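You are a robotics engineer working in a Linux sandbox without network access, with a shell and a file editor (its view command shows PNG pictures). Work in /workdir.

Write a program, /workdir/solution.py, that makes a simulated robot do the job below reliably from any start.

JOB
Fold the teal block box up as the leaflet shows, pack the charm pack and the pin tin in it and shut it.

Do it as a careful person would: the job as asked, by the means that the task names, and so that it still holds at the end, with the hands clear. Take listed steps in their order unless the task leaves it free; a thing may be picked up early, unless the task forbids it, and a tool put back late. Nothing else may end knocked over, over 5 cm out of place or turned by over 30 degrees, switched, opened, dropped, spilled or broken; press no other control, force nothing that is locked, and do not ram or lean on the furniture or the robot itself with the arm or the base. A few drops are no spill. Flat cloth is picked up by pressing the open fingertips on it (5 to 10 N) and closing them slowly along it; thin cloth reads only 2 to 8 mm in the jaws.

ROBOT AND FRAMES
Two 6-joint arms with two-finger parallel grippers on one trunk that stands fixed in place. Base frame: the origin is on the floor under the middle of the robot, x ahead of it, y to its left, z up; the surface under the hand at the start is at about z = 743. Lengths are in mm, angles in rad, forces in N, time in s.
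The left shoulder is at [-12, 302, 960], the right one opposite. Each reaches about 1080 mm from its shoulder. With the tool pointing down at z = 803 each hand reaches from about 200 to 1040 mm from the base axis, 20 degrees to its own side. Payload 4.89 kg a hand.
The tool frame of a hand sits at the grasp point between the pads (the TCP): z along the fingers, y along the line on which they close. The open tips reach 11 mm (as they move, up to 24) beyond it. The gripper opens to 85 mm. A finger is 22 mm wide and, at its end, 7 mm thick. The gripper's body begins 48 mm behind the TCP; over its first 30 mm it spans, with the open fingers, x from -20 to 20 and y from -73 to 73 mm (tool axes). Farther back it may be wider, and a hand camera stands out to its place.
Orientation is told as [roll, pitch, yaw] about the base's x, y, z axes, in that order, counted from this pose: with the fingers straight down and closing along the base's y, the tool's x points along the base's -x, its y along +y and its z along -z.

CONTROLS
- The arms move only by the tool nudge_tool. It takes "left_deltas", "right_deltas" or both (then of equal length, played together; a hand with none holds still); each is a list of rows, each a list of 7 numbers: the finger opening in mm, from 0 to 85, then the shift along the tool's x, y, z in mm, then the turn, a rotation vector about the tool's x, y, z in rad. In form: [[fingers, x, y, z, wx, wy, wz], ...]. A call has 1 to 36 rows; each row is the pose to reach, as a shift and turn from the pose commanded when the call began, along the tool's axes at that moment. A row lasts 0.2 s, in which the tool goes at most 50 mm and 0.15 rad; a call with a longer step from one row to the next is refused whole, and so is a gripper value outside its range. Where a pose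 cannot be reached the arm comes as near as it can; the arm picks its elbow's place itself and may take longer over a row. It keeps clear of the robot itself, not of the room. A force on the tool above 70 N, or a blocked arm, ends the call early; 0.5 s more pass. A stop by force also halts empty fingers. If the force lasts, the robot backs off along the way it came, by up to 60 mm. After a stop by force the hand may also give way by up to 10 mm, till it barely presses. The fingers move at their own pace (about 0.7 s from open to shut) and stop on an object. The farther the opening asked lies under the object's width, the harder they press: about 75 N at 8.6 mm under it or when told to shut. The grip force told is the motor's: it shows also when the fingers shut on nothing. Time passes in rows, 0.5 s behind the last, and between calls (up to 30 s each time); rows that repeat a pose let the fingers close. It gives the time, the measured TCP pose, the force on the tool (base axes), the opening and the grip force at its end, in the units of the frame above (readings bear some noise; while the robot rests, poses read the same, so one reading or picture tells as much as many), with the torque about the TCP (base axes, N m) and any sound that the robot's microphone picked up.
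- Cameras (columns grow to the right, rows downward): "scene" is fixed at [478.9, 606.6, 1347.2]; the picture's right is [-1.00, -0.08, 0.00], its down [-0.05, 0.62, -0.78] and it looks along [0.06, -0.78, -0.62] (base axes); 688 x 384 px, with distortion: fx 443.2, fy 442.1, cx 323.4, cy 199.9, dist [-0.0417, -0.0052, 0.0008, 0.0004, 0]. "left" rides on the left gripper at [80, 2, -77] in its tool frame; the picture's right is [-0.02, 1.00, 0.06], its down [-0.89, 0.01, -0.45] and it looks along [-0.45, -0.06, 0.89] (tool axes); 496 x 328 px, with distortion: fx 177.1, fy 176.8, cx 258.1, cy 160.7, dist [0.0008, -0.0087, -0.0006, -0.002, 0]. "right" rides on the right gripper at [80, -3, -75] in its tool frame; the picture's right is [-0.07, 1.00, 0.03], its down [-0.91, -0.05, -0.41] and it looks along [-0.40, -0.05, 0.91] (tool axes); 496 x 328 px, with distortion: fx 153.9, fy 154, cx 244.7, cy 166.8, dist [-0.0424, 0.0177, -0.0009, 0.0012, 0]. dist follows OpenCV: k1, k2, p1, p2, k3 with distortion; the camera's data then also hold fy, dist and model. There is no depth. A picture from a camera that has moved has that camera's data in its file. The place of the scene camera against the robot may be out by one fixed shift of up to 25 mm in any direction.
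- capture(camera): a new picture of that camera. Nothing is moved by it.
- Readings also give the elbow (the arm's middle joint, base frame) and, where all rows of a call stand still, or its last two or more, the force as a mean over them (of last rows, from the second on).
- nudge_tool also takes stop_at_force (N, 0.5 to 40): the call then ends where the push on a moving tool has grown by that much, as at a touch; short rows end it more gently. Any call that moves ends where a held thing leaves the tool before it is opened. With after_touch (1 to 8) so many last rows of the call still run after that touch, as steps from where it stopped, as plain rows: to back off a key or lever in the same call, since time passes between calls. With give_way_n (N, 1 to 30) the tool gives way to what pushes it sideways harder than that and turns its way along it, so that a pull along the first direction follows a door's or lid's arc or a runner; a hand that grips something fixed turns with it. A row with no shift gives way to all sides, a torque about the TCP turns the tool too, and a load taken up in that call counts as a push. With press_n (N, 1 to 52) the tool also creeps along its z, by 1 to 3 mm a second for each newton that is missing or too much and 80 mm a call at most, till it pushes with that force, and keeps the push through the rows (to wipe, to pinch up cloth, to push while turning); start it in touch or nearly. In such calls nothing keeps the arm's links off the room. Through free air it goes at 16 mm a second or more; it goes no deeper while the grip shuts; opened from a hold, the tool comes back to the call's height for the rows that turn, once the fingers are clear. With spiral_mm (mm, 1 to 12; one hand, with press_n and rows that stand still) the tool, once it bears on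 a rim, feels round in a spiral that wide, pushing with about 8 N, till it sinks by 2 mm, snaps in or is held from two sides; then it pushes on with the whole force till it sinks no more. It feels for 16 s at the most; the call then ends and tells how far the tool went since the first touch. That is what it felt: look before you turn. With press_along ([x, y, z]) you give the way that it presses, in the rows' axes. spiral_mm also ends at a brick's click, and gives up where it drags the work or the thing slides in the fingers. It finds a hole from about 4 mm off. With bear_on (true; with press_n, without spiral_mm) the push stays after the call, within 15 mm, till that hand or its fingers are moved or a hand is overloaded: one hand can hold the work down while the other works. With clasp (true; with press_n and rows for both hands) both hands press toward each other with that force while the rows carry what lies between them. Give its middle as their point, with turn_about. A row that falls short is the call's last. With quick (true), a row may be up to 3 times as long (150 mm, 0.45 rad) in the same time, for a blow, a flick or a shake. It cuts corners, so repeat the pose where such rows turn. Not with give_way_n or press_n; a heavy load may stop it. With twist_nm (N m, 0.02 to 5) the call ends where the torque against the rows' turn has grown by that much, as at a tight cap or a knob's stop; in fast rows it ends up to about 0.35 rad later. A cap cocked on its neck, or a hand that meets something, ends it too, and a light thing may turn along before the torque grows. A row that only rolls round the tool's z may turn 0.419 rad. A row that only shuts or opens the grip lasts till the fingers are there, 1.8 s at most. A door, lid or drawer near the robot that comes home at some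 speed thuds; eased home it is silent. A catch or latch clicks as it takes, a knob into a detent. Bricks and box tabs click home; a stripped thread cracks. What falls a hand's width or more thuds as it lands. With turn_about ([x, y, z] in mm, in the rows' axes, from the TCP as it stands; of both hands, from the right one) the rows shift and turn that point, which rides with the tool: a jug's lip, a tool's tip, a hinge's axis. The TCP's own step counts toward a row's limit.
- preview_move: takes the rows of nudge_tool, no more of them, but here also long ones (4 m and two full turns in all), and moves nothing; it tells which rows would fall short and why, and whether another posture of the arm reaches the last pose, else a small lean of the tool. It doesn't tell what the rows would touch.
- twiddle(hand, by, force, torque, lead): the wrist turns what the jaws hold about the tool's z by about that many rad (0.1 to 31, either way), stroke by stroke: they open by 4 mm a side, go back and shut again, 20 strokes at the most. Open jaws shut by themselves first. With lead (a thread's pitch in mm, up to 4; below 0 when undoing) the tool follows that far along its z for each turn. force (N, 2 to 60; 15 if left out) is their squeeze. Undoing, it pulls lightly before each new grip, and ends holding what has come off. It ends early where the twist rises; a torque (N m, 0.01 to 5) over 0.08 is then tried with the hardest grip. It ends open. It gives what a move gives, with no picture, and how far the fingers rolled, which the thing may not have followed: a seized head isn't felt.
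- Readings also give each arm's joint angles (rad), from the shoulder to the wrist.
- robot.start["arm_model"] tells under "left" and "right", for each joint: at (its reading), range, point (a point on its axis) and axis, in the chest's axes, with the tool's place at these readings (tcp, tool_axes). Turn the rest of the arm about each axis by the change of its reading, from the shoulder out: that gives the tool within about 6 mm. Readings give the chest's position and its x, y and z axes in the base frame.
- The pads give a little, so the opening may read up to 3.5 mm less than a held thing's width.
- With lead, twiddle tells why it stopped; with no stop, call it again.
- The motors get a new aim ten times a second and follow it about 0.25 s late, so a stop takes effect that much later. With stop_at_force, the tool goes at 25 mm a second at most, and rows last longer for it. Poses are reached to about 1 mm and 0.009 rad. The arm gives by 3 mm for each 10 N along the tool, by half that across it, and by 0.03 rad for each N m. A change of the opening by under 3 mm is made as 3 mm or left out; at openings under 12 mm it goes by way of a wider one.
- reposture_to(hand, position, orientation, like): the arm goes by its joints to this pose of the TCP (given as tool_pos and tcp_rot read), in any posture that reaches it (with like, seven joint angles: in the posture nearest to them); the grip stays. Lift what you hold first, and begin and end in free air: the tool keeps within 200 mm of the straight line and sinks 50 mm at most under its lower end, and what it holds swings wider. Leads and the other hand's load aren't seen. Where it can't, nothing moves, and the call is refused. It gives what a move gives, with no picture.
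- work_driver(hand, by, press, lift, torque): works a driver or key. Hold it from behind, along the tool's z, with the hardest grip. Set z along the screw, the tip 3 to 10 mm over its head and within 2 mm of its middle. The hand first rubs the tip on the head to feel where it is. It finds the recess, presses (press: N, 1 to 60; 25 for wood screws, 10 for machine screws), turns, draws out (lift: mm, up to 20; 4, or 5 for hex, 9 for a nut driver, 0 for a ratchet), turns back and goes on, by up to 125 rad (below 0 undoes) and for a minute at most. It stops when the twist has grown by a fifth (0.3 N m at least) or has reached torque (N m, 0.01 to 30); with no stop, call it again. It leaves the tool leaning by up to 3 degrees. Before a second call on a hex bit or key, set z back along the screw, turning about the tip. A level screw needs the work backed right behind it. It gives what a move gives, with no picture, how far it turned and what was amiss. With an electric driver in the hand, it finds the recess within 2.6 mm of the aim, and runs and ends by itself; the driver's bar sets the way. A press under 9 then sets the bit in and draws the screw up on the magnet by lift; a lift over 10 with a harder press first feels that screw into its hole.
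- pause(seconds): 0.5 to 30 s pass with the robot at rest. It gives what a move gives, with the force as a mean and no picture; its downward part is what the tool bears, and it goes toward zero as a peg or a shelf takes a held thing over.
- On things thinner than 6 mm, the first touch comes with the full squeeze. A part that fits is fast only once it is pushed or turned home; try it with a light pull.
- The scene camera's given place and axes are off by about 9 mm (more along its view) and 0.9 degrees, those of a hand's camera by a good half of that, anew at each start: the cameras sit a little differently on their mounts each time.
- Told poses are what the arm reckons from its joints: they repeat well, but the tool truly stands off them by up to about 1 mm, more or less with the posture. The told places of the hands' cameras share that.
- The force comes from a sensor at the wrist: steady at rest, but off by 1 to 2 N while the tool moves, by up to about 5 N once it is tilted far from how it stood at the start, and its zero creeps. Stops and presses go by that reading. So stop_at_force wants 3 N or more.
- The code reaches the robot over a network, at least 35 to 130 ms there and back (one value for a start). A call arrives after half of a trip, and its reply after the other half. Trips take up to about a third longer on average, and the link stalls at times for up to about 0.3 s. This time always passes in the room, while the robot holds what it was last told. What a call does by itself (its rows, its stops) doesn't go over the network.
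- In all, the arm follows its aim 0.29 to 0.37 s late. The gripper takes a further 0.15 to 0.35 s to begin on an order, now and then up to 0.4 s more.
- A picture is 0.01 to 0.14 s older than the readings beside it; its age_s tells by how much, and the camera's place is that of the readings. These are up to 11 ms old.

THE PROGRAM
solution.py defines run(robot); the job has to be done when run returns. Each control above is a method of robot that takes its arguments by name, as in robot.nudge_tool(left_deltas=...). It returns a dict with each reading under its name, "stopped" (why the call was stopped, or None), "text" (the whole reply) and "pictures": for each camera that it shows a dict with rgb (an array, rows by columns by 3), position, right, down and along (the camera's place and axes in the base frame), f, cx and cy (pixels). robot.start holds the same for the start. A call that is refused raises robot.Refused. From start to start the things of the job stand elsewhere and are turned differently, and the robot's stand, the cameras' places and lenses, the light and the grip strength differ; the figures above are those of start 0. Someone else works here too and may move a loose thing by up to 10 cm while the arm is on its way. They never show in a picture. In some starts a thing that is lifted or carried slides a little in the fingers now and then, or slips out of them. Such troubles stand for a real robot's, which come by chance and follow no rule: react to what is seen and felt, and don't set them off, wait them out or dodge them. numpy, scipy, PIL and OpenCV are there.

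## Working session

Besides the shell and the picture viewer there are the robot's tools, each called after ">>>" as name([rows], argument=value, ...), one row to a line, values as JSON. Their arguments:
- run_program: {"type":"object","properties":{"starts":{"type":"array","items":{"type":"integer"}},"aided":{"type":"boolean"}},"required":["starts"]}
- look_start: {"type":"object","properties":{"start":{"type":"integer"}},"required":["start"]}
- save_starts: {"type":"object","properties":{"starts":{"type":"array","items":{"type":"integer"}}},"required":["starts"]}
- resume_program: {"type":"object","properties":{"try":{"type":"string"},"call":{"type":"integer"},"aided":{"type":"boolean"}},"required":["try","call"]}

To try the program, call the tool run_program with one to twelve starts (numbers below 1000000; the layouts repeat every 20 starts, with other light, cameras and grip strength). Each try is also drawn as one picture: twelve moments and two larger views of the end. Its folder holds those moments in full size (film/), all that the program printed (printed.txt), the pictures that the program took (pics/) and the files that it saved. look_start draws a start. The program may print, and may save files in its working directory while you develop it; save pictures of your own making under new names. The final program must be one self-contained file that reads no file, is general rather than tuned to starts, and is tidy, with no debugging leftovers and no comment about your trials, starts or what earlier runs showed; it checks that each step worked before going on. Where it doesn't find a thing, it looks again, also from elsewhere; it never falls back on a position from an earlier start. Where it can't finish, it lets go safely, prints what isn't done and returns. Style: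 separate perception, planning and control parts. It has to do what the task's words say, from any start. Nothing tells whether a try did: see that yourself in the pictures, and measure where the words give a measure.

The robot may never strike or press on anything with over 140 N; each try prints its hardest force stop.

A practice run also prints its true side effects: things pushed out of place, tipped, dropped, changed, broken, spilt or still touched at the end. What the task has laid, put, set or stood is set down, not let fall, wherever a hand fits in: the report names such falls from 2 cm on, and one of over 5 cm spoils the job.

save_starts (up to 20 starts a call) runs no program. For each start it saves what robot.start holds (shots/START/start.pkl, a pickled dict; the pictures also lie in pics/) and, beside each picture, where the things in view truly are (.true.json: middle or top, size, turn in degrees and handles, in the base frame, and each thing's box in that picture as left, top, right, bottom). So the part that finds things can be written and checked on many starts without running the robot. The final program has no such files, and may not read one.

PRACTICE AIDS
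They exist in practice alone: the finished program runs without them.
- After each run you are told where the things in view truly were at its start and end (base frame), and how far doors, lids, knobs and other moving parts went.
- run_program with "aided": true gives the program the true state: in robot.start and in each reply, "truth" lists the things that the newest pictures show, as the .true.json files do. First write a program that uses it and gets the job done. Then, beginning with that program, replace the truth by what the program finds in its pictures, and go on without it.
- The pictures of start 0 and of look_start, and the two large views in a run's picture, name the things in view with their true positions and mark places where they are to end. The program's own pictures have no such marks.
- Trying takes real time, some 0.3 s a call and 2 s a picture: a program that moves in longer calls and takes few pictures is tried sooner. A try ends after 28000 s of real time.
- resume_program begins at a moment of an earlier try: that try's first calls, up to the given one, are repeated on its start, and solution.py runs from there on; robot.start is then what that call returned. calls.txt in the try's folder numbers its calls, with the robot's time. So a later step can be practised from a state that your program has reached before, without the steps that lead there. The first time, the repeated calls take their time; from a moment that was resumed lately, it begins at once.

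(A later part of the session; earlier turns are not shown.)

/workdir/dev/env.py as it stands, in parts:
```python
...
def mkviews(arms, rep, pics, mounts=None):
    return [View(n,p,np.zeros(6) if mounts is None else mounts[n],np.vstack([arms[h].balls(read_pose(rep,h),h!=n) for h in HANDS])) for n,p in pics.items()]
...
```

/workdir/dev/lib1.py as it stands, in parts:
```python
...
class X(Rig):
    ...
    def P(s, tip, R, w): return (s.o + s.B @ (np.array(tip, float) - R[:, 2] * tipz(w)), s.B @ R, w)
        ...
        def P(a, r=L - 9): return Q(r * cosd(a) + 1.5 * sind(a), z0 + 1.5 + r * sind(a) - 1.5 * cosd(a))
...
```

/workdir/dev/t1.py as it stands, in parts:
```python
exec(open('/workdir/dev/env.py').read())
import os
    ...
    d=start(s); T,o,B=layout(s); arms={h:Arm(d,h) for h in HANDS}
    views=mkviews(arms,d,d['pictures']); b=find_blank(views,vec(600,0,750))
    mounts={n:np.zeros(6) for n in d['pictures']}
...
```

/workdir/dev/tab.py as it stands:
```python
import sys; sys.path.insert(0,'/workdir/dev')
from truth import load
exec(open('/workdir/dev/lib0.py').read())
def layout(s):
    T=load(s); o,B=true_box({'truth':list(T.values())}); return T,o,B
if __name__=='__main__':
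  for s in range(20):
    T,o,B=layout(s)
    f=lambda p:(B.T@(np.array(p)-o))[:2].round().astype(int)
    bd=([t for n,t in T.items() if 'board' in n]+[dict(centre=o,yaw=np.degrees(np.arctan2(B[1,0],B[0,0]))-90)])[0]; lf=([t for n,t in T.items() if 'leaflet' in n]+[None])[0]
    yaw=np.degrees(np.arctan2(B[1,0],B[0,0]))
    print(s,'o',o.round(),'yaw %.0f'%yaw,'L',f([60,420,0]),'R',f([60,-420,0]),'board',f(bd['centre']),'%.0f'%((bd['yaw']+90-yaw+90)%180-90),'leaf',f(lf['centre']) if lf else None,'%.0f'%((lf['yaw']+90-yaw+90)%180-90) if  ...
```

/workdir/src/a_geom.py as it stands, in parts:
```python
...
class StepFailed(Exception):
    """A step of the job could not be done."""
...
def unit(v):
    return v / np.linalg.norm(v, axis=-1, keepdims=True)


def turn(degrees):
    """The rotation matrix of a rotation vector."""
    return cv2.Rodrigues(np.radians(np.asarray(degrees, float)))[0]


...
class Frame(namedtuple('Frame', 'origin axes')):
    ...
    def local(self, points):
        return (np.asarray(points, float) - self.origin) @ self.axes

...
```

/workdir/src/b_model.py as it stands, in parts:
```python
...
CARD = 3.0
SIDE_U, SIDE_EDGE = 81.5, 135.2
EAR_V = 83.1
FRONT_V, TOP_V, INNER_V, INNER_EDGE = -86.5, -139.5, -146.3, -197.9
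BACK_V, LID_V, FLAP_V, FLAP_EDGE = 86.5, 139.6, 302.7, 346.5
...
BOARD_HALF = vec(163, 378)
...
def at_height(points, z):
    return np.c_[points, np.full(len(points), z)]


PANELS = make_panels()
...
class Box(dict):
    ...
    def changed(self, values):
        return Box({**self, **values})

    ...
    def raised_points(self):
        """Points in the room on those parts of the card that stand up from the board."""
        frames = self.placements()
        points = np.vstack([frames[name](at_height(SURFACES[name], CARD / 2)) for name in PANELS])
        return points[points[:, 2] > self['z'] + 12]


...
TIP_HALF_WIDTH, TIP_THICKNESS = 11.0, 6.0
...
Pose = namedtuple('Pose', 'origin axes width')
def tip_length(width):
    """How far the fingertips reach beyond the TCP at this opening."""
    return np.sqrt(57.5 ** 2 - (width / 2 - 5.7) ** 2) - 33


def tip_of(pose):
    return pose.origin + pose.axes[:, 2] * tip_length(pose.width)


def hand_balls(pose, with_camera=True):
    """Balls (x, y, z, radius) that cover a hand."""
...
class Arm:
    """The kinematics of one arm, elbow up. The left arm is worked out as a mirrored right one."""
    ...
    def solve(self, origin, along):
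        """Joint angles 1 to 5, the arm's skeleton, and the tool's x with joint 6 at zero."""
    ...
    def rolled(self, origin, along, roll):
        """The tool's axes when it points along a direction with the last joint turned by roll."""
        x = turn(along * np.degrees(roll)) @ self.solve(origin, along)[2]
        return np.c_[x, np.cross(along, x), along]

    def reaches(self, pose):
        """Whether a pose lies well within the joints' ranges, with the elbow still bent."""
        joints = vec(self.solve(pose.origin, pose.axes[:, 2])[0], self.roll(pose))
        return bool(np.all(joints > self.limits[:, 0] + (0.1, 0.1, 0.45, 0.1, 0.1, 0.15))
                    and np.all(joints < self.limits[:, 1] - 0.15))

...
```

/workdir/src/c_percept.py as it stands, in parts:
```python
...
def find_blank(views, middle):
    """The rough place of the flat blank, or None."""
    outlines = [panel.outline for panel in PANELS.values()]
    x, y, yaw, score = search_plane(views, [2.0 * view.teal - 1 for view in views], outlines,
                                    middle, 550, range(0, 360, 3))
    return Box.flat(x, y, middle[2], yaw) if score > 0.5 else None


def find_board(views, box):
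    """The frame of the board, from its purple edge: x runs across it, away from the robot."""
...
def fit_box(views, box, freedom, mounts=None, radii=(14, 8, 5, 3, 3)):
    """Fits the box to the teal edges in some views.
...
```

```bash
cd /workdir && cat > src/d_plan.py <<'EOF'
# ---------------------------------------------------------------------------------- planning
# A stroke is the geometry of one operation, as poses in the frame of the box.

HOVER = 100.0


def aim(yaw, lean_u=0.0, lean_v=0.0):
    """Tool axes pointing down, with the tool's x at yaw and the wrist leaning toward +u and +v."""
    x = vec(cos(yaw), sin(yaw), 0)
    return turn((-lean_v, lean_u, 0)) @ np.c_[x, np.cross(x, UP), -UP]


def at_tip(tip, axes, width=0.0):
    return Pose(vec(tip) - axes[:, 2] * tip_length(width), axes, width)


def placed(frame, pose):
    return Pose(frame(pose.origin), frame.axes @ pose.axes, pose.width)


def shifted(pose, by):
    return pose._replace(origin=pose.origin + by)


def tip_extent(axes, direction):
    """How far the end of the shut fingers reaches from its middle in a direction."""
    return TIP_HALF_WIDTH * abs(axes[:, 0] @ direction) + TIP_THICKNESS * abs(axes[:, 1] @ direction)


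class Stroke:
    """What the planner needs to know of a stroke."""

    cost = 0.0
    pins = ()      # where the other hand may pin the card, best first
    shapes = ()    # crease angles that the box goes through

    def poses(self):
        """Poses that stand for the whole stroke; the first is the one it begins from."""
        raise NotImplementedError


BOTTOM_PINS = [(0, 25), (0, -25), (0, 45), (0, -45)] + list(product((-30, 30), (-35, 35)))
LID_PINS = [(0, 200), (0, 175), (0, 230), (0, 265)]


class Crease(Stroke):
    """Shut fingers lift a flat panel's edge by friction, then get under it and fold it over."""

    def __init__(self, panel, length, angle, along, flip, lean):
        self.panel, self.length, self.angle = panel, length, angle
        self.outward = PANELS[panel].outward
        sideways = np.abs(np.cross(UP, self.outward))
        self.hinge = PANELS[panel].hinge * (1, 1, 0) + sideways * along
        self.axes = aim(90 * sideways[1] + flip, *(lean * sideways[:2]))
        self.floor = tip_extent(self.axes, UP)
        self.pins = LID_PINS if PANELS[panel].parent == 'lid' else BOTTOM_PINS
        self.shapes = [{panel: 0.6 * angle}, {panel: min(angle, 172)}]

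    def at(self, out, up):
        """The fingers' back is so far out from the crease, and their end so far above the board."""
        return at_tip(self.hinge + self.outward * (out + TIP_THICKNESS) + UP * (self.floor + up), self.axes)

    def on_face(self, angle, radius):
        return self.at(radius * cos(angle) + CARD / 2 * sin(angle),
                       radius * sin(angle) + CARD / 2 * (1 - cos(angle)))

    def lift(self, radius):
        return [self.at(radius * cos(angle), radius * sin(angle) - 0.7) for angle in (0, 10, 25, 45)]

    def get_under(self):
        return [self.at(self.length + 10, 35), self.at(self.length + 6, 3), self.at(self.length + 6, 3)]

    def fold(self):
        path = [self.at(self.length - out, up) for out, up in ((2, 4), (9, 14), (24, 26))]
        return path + [self.on_face(angle, self.length - 9) for angle in np.arange(self.angle, 65, -10)[::-1]]

    def ease(self):
        path = [self.on_face(angle, self.length - 13) for angle in np.arange(self.angle, 60, -12)]
        return path + [self.at(self.length - 10, 35)]

    def poses(self):
        return [self.at(self.length + 5, HOVER), self.at(self.length + 10, 0),
                self.on_face(self.angle, self.length - 9)]


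class RollOver(Crease):
    """The front wall goes up, and its top and the inner wall roll over the front ears."""

    def __init__(self, along, flip, lean):
        super().__init__('inner', INNER_V - INNER_EDGE + 3 + CARD * (abs(along) > 20), 0, along, flip, lean)
        self.hinge = self.hinge - 3 * self.outward
        self.shapes = [{'front': 75, 'top': 50, 'inner': 50}]

    def at_v(self, v, z):
        return self.at(self.hinge[1] - v, z)

    def fold(self):
        """Up to upright. Then the wall leans back again, so that its top comes down on the ears from above."""
        rising = ((3, 108), (10, 103), (16, 99), (26, 95), (40, 92), (60, 92), (80, 92), (100, 92), (108, 90))
        return [self.at_v(FRONT_V - radius * cos(angle), radius * sin(angle)) for angle, radius in rising]

    def roll(self):
        return [self.at_v(v, z) for v, z in ((-72, 86), (-68, 74), (-60, 62), (-55, 50), (-54, 39), (-58, 28),
                                             (-66, 21), (-74, 20))]

    def ease(self):
        return [self.at_v(-62, 24), self.at_v(-55, 70)]

    def press(self, z):
        return self.at_v(FRONT_V + 3.4 + TIP_THICKNESS, z)

    def poses(self):
        return [self.at(self.length + 5, HOVER), self.at(self.length + 10, 0), self.fold()[-1]] + self.roll()[3::2]


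class EarPinch(Stroke):
    """One open finger sweeps an ear round; the fingers then pinch it against its side wall."""

    WIDTH, GAP, RADIUS, HEIGHT = 50.0, 12.0, 38.0, 30.0
    pins = BOTTOM_PINS

    def __init__(self, panel, side_angle, flip, lean):
        _, su, sv = self.panel = panel
        self.hinge = vec(su * SIDE_U, sv * EAR_V, CARD / 2)
        self.inward = vec(-su * sin(side_angle), 0, cos(side_angle))
        self.upward = vec(su * cos(side_angle), 0, sin(side_angle))
        self.outward = vec(0, sv, 0)
        self.axes = aim(90 * sv + flip, su * lean)
        self.shapes = [{panel: 125}]

    def at(self, inward, outward, height, width=WIDTH):
        return at_tip(self.hinge + self.inward * inward + self.outward * outward + self.upward * height,
                      self.axes, width)

    def behind(self, angle, height=HEIGHT):
        """The inner finger stands behind the ear at this angle."""
        inward = self.RADIUS * sin(angle) - CARD / 2 * cos(angle) - np.interp(angle, (80, 100), (12.5, 0))
        return self.at(inward - self.WIDTH / 2,
                       self.RADIUS * cos(angle) + CARD / 2 * sin(angle) + TIP_HALF_WIDTH, height)

    def sweep(self):
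        return [self.behind(angle) for angle in (-15, 15, 45, 70, 90, 115, 140)] + [self.astride()]

    def astride(self, width=WIDTH, height=HEIGHT):
        return self.at((self.GAP - CARD) / 2, -29, height, width)

    def poses(self):
        return [self.behind(-40, HOVER), self.behind(-40), self.behind(90), self.astride(),
                self.astride(height=HOVER)]


class LidSwing(Stroke):
    """The fingers pinch the lid's flap and swing lid and back wall up about the back crease."""

    WIDTH, DEPTH, MOST_LEAN = 50.0, 18.0, 25.0
    pins = BOTTOM_PINS
    shapes = [{'back': 90, 'lid': 12}]

    def __init__(self, first_lean, flip):
        self.first_lean, self.flip = first_lean, flip

    def at(self, angle, width=0.0):
        lean = max(self.first_lean - angle, -self.MOST_LEAN)
        radius = FLAP_V - BACK_V - 0.7
        axes = aim(self.flip, 0, lean)
        crease = vec(0, BACK_V + radius * cos(angle), CARD / 2 + radius * sin(angle))
        return at_tip(crease - axes[:, 2] * self.DEPTH, axes, width)

    def off(self, angle, by=45.0):
        pose = self.at(angle, self.WIDTH)
        return shifted(pose, -by * pose.axes[:, 2])

    def poses(self):
        return [shifted(self.off(0), UP * 50), self.off(0)] + [self.at(angle) for angle in (0, 35, 70, 98)]


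def costing(stroke, cost):
    stroke.cost = cost
    return stroke


def crease_strokes(panel, length, angle, places):
    return [costing(Crease(panel, length, angle, along, flip, lean), 0.2 * rank + abs(lean) / 4)
            for (rank, along), flip, lean in product(enumerate(places), (0, 180), (0, -12, 12))]


def roll_strokes():
    return [costing(RollOver(along, flip, lean), abs(along) / 12 + abs(lean) / 4)
            for along, flip, lean in product((0, -12, 12, -45, 45), (0, 180), (0, -8, 8, -15, 15))]


def ear_strokes(panel, side_angle):
    return [costing(EarPinch(panel, side_angle, flip, share * (90 - side_angle)), 2 * (1 - share))
            for flip, share in product((0, 180), (1, 0))]


def gap(balls, others):
    """The least distance between two sets of balls."""
    if not len(others):
        return np.inf
    return (cdist(balls[:, :3], others[:, :3]) - balls[:, 3:] - others[:, 3]).min()


def card_balls(*boxes):
    return at_height(np.vstack([box.raised_points() for box in boxes]), CARD / 2)


Plan = namedtuple('Plan', 'cost hand stroke pin')


class Planner:
    """Chooses hands and poses that can be reached, and ways between them that are clear."""

    ARM_GAP, CARD_GAP = 12.0, 6.0

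    def __init__(self, arms, board):
        self.arms, self.board = arms, board

    def room_gap(self, balls):
        """The distance to the leaflet, which leans back beyond the board, and to the walls at its ends."""
        across, along, z = self.board.local(balls[:, :3]).T
        leaflet = (BOARD_HALF[0] + 35 - across) * cos(25) + z * sin(25)
        return (np.minimum(leaflet, BOARD_HALF[1] + 245 - np.abs(along) + 1e3 * (across < -300)) - balls[:, 3]).min()

    def fits(self, hand, pose):
        return self.arms[hand].reaches(pose) and self.room_gap(self.arms[hand].balls(pose)) > 0

    def effort(self, hand, pose, start):
        """A cost for a stretched elbow and for the way from start."""
        arm = self.arms[hand]
        elbow = arm.solve(pose.origin, pose.axes[:, 2])[0][2]
        return (4 * max(0, 0.9 - elbow) + 0.15 * abs(arm.roll(pose) - arm.roll(start))
                + np.linalg.norm(pose.origin - start.origin) / 800)

    def nearer(self, hand, pose):
        """The pose, drawn toward the middle of the arm's range as far as is needed."""
        offset = (pose.origin - self.arms[hand].base) * (1, 1, 0)
        way = 550 * unit(offset) - offset
        options = (shifted(pose, way * share) for share in np.linspace(0, 1, 21))
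        return next((option for option in options if self.fits(hand, option)), None)

    def park(self, hand, width=0.0):
        arm = self.arms[hand]
        origin = self.board((-130, 310 * np.sign(arm.base[1]), 260))
        return self.nearer(hand, Pose(origin, arm.rolled(origin, -UP, 0), width))

    def pin_poses(self, hand, frame, spots, start):
        """Ways for a hand to pin the card, as (cost, pose in the frame, balls)."""
        options = []
        for (rank, spot), toward, lean, twist in product(enumerate(spots), range(0, 360, 45), (18, 28, 38),
                                                         (0, -60, 60)):
            axes = aim(toward + twist, lean * cos(toward), lean * sin(toward))
            pin = at_tip(vec(spot, CARD + tip_extent(axes, UP)), axes)
            pose = placed(frame, pin)
            if self.arms[hand].reaches(pose):
                options.append((0.1 * rank + (lean / 25) ** 2 + self.effort(hand, pose, start), pin, pose))
        return sorted(options, key=lambda option: option[0])

    def choose(self, box, strokes, poses, pinning):
        """The best hand and stroke, and a pin for the other hand (None where its present one will do)."""
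        frame = box.frame()
        card = card_balls(box, *(box.changed(shape) for shape in strokes[0].shapes))
        options = []
        for stroke, hand in product(strokes, HANDS):
            path = [placed(frame, pose) for pose in stroke.poses()]
            if all(self.arms[hand].reaches(pose) for pose in path):
                options.append((stroke.cost + max(self.effort(hand, pose, poses[hand]) for pose in path),
                                hand, stroke, path))
        best, pins = Plan(np.inf, None, None, None), {}
        for cost, hand, stroke, path in sorted(options, key=lambda option: option[0]):
            if cost >= best.cost:
                break
            other = OTHER[hand]
            swept = np.vstack([self.arms[hand].balls(pose) for pose in path])
            cost += max(0, -self.room_gap(swept)) / 4
            if other == pinning and cost < best.cost:
                balls = self.arms[other].balls(poses[other])
                near = cdist([frame.local(tip_of(poses[other]))[:2]], stroke.pins).min() < 15
                if near and gap(balls, swept) > self.ARM_GAP and gap(balls, card) > self.CARD_GAP / 2:
                    best = Plan(cost, hand, stroke, None)
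                    continue
            if other not in pins:
                pins[other] = self.pin_poses(other, frame, stroke.pins, poses[other])
            for pin_cost, pin, pose in pins[other]:
                if cost + pin_cost >= best.cost:
                    break
                above = shifted(pose, UP * HOVER)
                if (gap(np.vstack([hand_balls(pose), hand_balls(above)]), card) > self.CARD_GAP
                        and gap(self.arms[other].balls(pose), swept) > self.ARM_GAP + 8
                        and gap(self.arms[other].balls(above), self.arms[hand].balls(path[0])) > self.ARM_GAP + 8
                        and self.fits(other, pose) and self.fits(other, above)):
                    best = Plan(cost + pin_cost, hand, stroke, pin)
        if best.hand is None:
            raise StepFailed('no hand can reach it')
        return best

    def glide(self, hand, start, goal, count=None):
        """Poses from start to goal, one to a row, that keep the last joint within its range."""
        arm = self.arms[hand]
        rolls = arm.roll(start), arm.roll(goal)
        bearings = [arm.solve(pose.origin, pose.axes[:, 2])[0][0] for pose in (start, goal)]
        swing = np.hypot(abs(rolls[1] - rolls[0]) + abs(bearings[1] - bearings[0]),
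                         np.linalg.norm(goal.axes[:, 2] - start.axes[:, 2]))
        count = count or int(max(np.linalg.norm(goal.origin - start.origin) / 40, swing / 0.13)) + 1
        path = []
        for share in np.arange(1, count) / count:
            origin = start.origin + share * (goal.origin - start.origin)
            along = unit(start.axes[:, 2] + share * (goal.axes[:, 2] - start.axes[:, 2]))
            path.append(Pose(origin, arm.rolled(origin, along, rolls[0] + share * (rolls[1] - rolls[0])), goal.width))
        return path + [goal]

    def is_clear(self, starts, tracks, card):
        """Whether tracks of equal length, played together from the starts, keep clear of everything."""
        balls = {hand: self.arms[hand].balls(starts[hand]) for hand in HANDS}
        ends = {**balls, **{hand: self.arms[hand].balls(track[-1]) for hand, track in tracks.items()}}

        def gaps(balls):
            return vec(gap(*balls.values()), [gap(balls[hand], card) for hand in tracks],
                       [self.room_gap(balls[hand]) for hand in tracks])

        wanted = vec(self.ARM_GAP, [2 * self.CARD_GAP] * len(tracks), [0] * len(tracks))
        wanted = np.minimum(wanted, np.minimum(gaps(balls), gaps(ends)) - 2)
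        for row in list(zip(*tracks.values()))[:-1]:
            for hand, pose in zip(tracks, row):
                if not self.arms[hand].reaches(pose, margin=0.5):
                    return False
                balls[hand] = self.arms[hand].balls(pose)
            if np.any(gaps(balls) < wanted):
                return False
        return True

    def route(self, hand, starts, goal, card):
        """A clear track for one hand while the other stands still, or None."""
        arm, start = self.arms[hand], starts[hand]
        if gap(arm.balls(goal), self.arms[OTHER[hand]].balls(starts[OTHER[hand]])) < 0:
            return None
        middle = (start.origin + goal.origin) / 2
        away = unit((middle - starts[OTHER[hand]].origin) * (1, 1, 0) + 1e-6)
        home = unit((self.park(hand).origin - middle) * (1, 1, 0) + 1e-6)
        detours = [[]]
        for distance, height, direction in product((0, 90, 180), (40, 130, 220), (away, home)):
            by = distance * direction + height * UP
            detours += [[shifted(self.glide(hand, start, goal, 2)[0], by)], [shifted(start, by), shifted(goal, by)]]
        for detour in detours:
            stops = [start] + detour + [goal]
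            if all(arm.reaches(pose) for pose in detour):
                track = [pose for a, b in zip(stops, stops[1:]) for pose in self.glide(hand, a, b)]
                if self.is_clear(starts, {hand: track}, card):
                    return track
        return None

    def routes(self, starts, goals, box):
        """Moves, each a track for one hand or both, that bring the hands to their goals."""
        card = card_balls(box)
        count = max(len(self.glide(hand, starts[hand], goal)) for hand, goal in goals.items())
        together = {hand: self.glide(hand, starts[hand], goal, count) for hand, goal in goals.items()}
        if self.is_clear(starts, together, card):
            return [together]
        orders = [list(goals.items())]
        if len(goals) > 1:
            orders.append(orders[0][::-1])
            orders += [[(order[1][0], self.park(order[1][0]))] + order for order in orders]
        for order in orders:
            moves, poses = [], dict(starts)
            for hand, goal in order:
                track = self.route(hand, poses, goal, card)
                if track is None:
                    break
                moves.append({hand: track})
                poses[hand] = goal
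            else:
                return moves
        raise StepFailed('there is no clear way for the arms')


EOF
python - <<'EOF'
p='/workdir/src/b_model.py'; s=open(p).read()
s=s.replace("def reaches(self, pose):","def reaches(self, pose, margin=1.0):").replace("self.limits[:, 0] + (0.1, 0.1, 0.45, 0.1, 0.1, 0.15))","self.limits[:, 0] + margin * vec(0.1, 0.1, 0.45, 0.1, 0.1, 0.15))").replace("self.limits[:, 1] - 0.15","self.limits[:, 1] - margin * 0.15")
open(p,'w').write(s)
EOF
cat > dev/t3.py <<'EOF'
exec(open('/workdir/dev/env.py').read())
for s in [int(a) for a in sys.argv[1:]] or range(20):
    d=start(s); arms={h:Arm(d,h) for h in HANDS}
    views=mkviews(arms,d,d['pictures']); b=find_blank(views,vec(600,0,750)); mounts={n:np.zeros(6) for n in d['pictures']}
    box,q=fit_box(views,b,dict(x=20,y=20,z=10,yaw=5),mounts,(25,18,12,8,5,3,3)); P=Planner(arms,find_board(views,box))
    poses={h:P.park(h) for h in HANDS}; pinning=None; out=[]; rows=0; tmax=0
    ops=[(crease_strokes(('side',su),53.7,170,(-42,42,-65,65)),{('side',su):80,('ear',su,1):-25,('ear',su,-1):-25}) for su in(-1,1)]
    ops+=[(ear_strokes(('ear',su,sv),80),{('ear',su,sv):90}) for sv in(1,-1) for su in(-1,1)]
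    ops+=[(roll_strokes(),{'front':90,'top':88,'inner':92,('side',1):89,('side',-1):89})]
    ops+=[(crease_strokes('flap',44,70,(0,-35,35)),{'flap':35}),([LidSwing(40,f) for f in(0,180)],{})]
    ops+=[(crease_strokes(('wing',su),45,185,(255,215)),{('wing',su):92}) for su in(-1,1)]+[([LidSwing(10,f) for f in(0,180)],{})]
    for strokes,after in ops:
        t0=time.time()
        try:
            pl=P.choose(box,strokes,poses,pinning); fr=box.frame(); goals={pl.hand:placed(fr,pl.stroke.poses()[0])}
            if pl.pin is not None:
                if pinning: poses[pinning]=shifted(poses[pinning],UP*HOVER)
                goals[OTHER[pl.hand]]=shifted(placed(fr,pl.pin),UP*HOVER)
            mv=P.routes(poses,goals,box); n=sum(len(list(m.values())[0]) for m in mv); rows+=n
            poses.update(goals)
            if pl.pin is not None: pinning=OTHER[pl.hand]; poses[pinning]=placed(fr,pl.pin)
            out.append('%s%s%.0f/%d'%(pl.hand[0].upper(),'*' if pl.pin is not None else '',pl.stroke.cost,n))
        except StepFailed as e: out.append('FAIL(%s)'%str(e)[:8])
        box=box.changed(after); tmax=max(tmax,time.time()-t0)
    print(s,' '.join(out),rows,'%.1fs'%tmax)
EOF
python dev/t3.py
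```

```text
0 R*0/17 R0/8 L*0/9 L0/9 R*0/5 R2/9 R*0/13 L*0/11 L*0/15 L*0/14 L*0/22 L*0/14 146 0.8s
1 R*0/14 R0/8 L*0/9 L0/9 R*0/5 R0/9 R*0/13 L*0/11 L*0/14 L*0/13 L*0/22 L*0/13 140 0.7s
2 R*0/13 R0/8 L*0/9 L0/9 R*0/5 R0/9 R*0/13 L*0/11 L*0/13 L*0/13 L*0/22 L*0/13 138 0.7s
3 R*0/16 L*0/15 L*0/18 L0/9 R*0/8 L*0/8 R*1/17 L*0/10 L*0/9 L*3/17 L0/7 L*0/17 151 1.4s
4 R*0/14 L*1/9 L0/8 L0/9 R*0/5 FAIL(no hand ) R*0/13 L*0/11 L*0/12 L*0/13 L0/7 L*0/13 114 0.7s
5 R*0/14 L*4/9 L0/8 L2/9 R*0/5 FAIL(no hand ) R*0/13 L*0/11 FAIL(no hand ) L*0/13 L0/7 FAIL(no hand ) 89 0.6sTraceback (most recent call last):
  File "/workdir/dev/t3.py", line 15, in <module>
    pl=P.choose(box,strokes,poses,pinning); fr=box.frame(); goals={pl.hand:placed(fr,pl.stroke.poses()[0])}
  File "/workdir/src/d_plan.py", line 267, in choose
    options.append((stroke.cost + max(self.effort(hand, pose, poses[hand]) for pose in path),
                                  ~~~^^^^^^^^^^^^^^^^^^^^^^^^^^^^^^^^^^^^^^^^^^^^^^^^^^^^^^^
  File "/workdir/src/d_plan.py", line 267, in <genexpr>
    options.append((stroke.cost + max(self.effort(hand, pose, poses[hand]) for pose in path),
                                      ~~~~~~~~~~~^^^^^^^^^^^^^^^^^^^^^^^^^
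  File "/workdir/src/d_plan.py", line 232, in effort
    return (4 * max(0, 0.9 - elbow) + 0.15 * abs(arm.roll(pose) - arm.roll(start))
                                                                  ~~~~~~~~^^^^^^^
  File "/workdir/src/b_model.py", line 183, in roll
    zero = self.solve(pose.origin, pose.axes[:, 2])[2]
                      ^^^^^^^^^^^
AttributeError: 'NoneType' object has no attribute 'origin'
```

```bash
cd /workdir && ls -la . src dev && wc -l src/*
```

```text
.:
total 52
drwxr-xr-x  8 agent agent 4096 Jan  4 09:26 .
drwxr-xr-x 22 root  root  4096 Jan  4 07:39 ..
drwxr-xr-x  2 agent agent 4096 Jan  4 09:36 dev
drwxr-xr-x  2 agent agent 4096 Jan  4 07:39 pics
drwxr-xr-x 40 agent agent 4096 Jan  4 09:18 runs
drwxr-xr-x 42 agent agent 4096 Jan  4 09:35 shots
-rw-r--r--  1 agent agent 9097 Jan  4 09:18 solution.py
drwxr-xr-x  2 agent agent 4096 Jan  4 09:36 src
drwxr-xr-x  3 agent agent 4096 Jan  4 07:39 start0

dev:
total 7524
drwxr-xr-x 2 agent agent    4096 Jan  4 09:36 .
drwxr-xr-x 8 agent agent    4096 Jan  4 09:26 ..
-rw-r--r-- 1 agent agent     838 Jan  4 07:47 e1.py
-rw-r--r-- 1 agent agent    1265 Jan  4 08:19 e10.py
-rw-r--r-- 1 agent agent    1632 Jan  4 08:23 e11.py
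-rw-r--r-- 1 agent agent    1217 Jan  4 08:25 e12.py
-rw-r--r-- 1 agent agent    1749 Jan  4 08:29 e13.py
-rw-r--r-- 1 agent agent     709 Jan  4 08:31 e14.py
-rw-r--r-- 1 agent agent     409 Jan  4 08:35 e15.py
-rw-r--r-- 1 agent agent    2414 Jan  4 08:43 e16.py
-rw-r--r-- 1 agent agent    1724 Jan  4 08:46 e17.py
-rw-r--r-- 1 agent agent    2102 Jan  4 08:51 e18.py
-rw-r--r-- 1 agent agent    1944 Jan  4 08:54 e19.py
-rw-r--r-- 1 agent agent    2079 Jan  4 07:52 e2.py
-rw-r--r-- 1 agent agent    2626 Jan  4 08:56 e20.py
-rw-r--r-- 1 agent agent    1998 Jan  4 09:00 e21.py
-rw-r--r-- 1 agent agent    1645 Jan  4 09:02 e22.py
-rw-r--r-- 1 agent agent     584 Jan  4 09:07 e23.py
-rw-r--r-- 1 agent agent    2500 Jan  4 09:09 e24.py
-rw-r--r-- 1 agent agent    3128 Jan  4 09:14 e25.py
-rw-r--r-- 1 agent agent    1005 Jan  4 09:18 e26.py
-rw-r--r-- 1 agent agent    1421 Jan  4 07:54 e3.py
-rw-r--r-- 1 agent agent    2620 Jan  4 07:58 e4.py
-rw-r--r-- 1 agent agent    1608 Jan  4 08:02 e5.py
-rw-r--r-- 1 agent agent    1416 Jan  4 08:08 e6.py
-rw-r--r-- 1 agent agent    1830 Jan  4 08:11 e7.py
-rw-r--r-- 1 agent agent     634 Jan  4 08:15 e8.py
-rw-r--r-- 1 agent agent    1164 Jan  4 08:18 e9.py
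-rw-r--r-- 1 agent agent    1377 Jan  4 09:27 env.py
-rw-r--r-- 1 agent agent    4186 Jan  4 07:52 lib0.py
-rw-r--r-- 1 agent agent    3906 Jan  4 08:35 lib1.py
-rw-r--r-- 1 agent agent 1465894 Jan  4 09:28 m1.png
-rw-r--r-- 1 agent agent 2933022 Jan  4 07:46 m2.png
-rw-r--r-- 1 agent agent 1651874 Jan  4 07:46 m3.png
-rw-r--r-- 1 agent agent 1479485 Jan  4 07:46 m4.png
-rw-r--r-- 1 agent agent     717 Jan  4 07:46 montage.py
-rw-r--r-- 1 agent agent    2009 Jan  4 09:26 outline.py
-rw-r--r-- 1 agent agent    1057 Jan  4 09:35 t1.py
-rw-r--r-- 1 agent agent    1036 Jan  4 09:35 t2.py
-rw-r--r-- 1 agent agent    1883 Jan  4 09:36 t3.py
-rw-r--r-- 1 agent agent     903 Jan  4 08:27 tab.py
-rw-r--r-- 1 agent agent     818 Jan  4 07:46 truth.py
-rw-r--r-- 1 agent agent    1223 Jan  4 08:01 vis0.py

src:
total 56
drwxr-xr-x 2 agent agent  4096 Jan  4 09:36 .
drwxr-xr-x 8 agent agent  4096 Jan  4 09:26 ..
-rw-r--r-- 1 agent agent  1971 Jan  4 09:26 a_geom.py
-rw-r--r-- 1 agent agent  9849 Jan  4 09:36 b_model.py
-rw-r--r-- 1 agent agent 12269 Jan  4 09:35 c_percept.py
-rw-r--r-- 1 agent agent 17195 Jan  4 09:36 d_plan.py
   69 src/a_geom.py
  205 src/b_model.py
  237 src/c_percept.py
  375 src/d_plan.py
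  886 total
```

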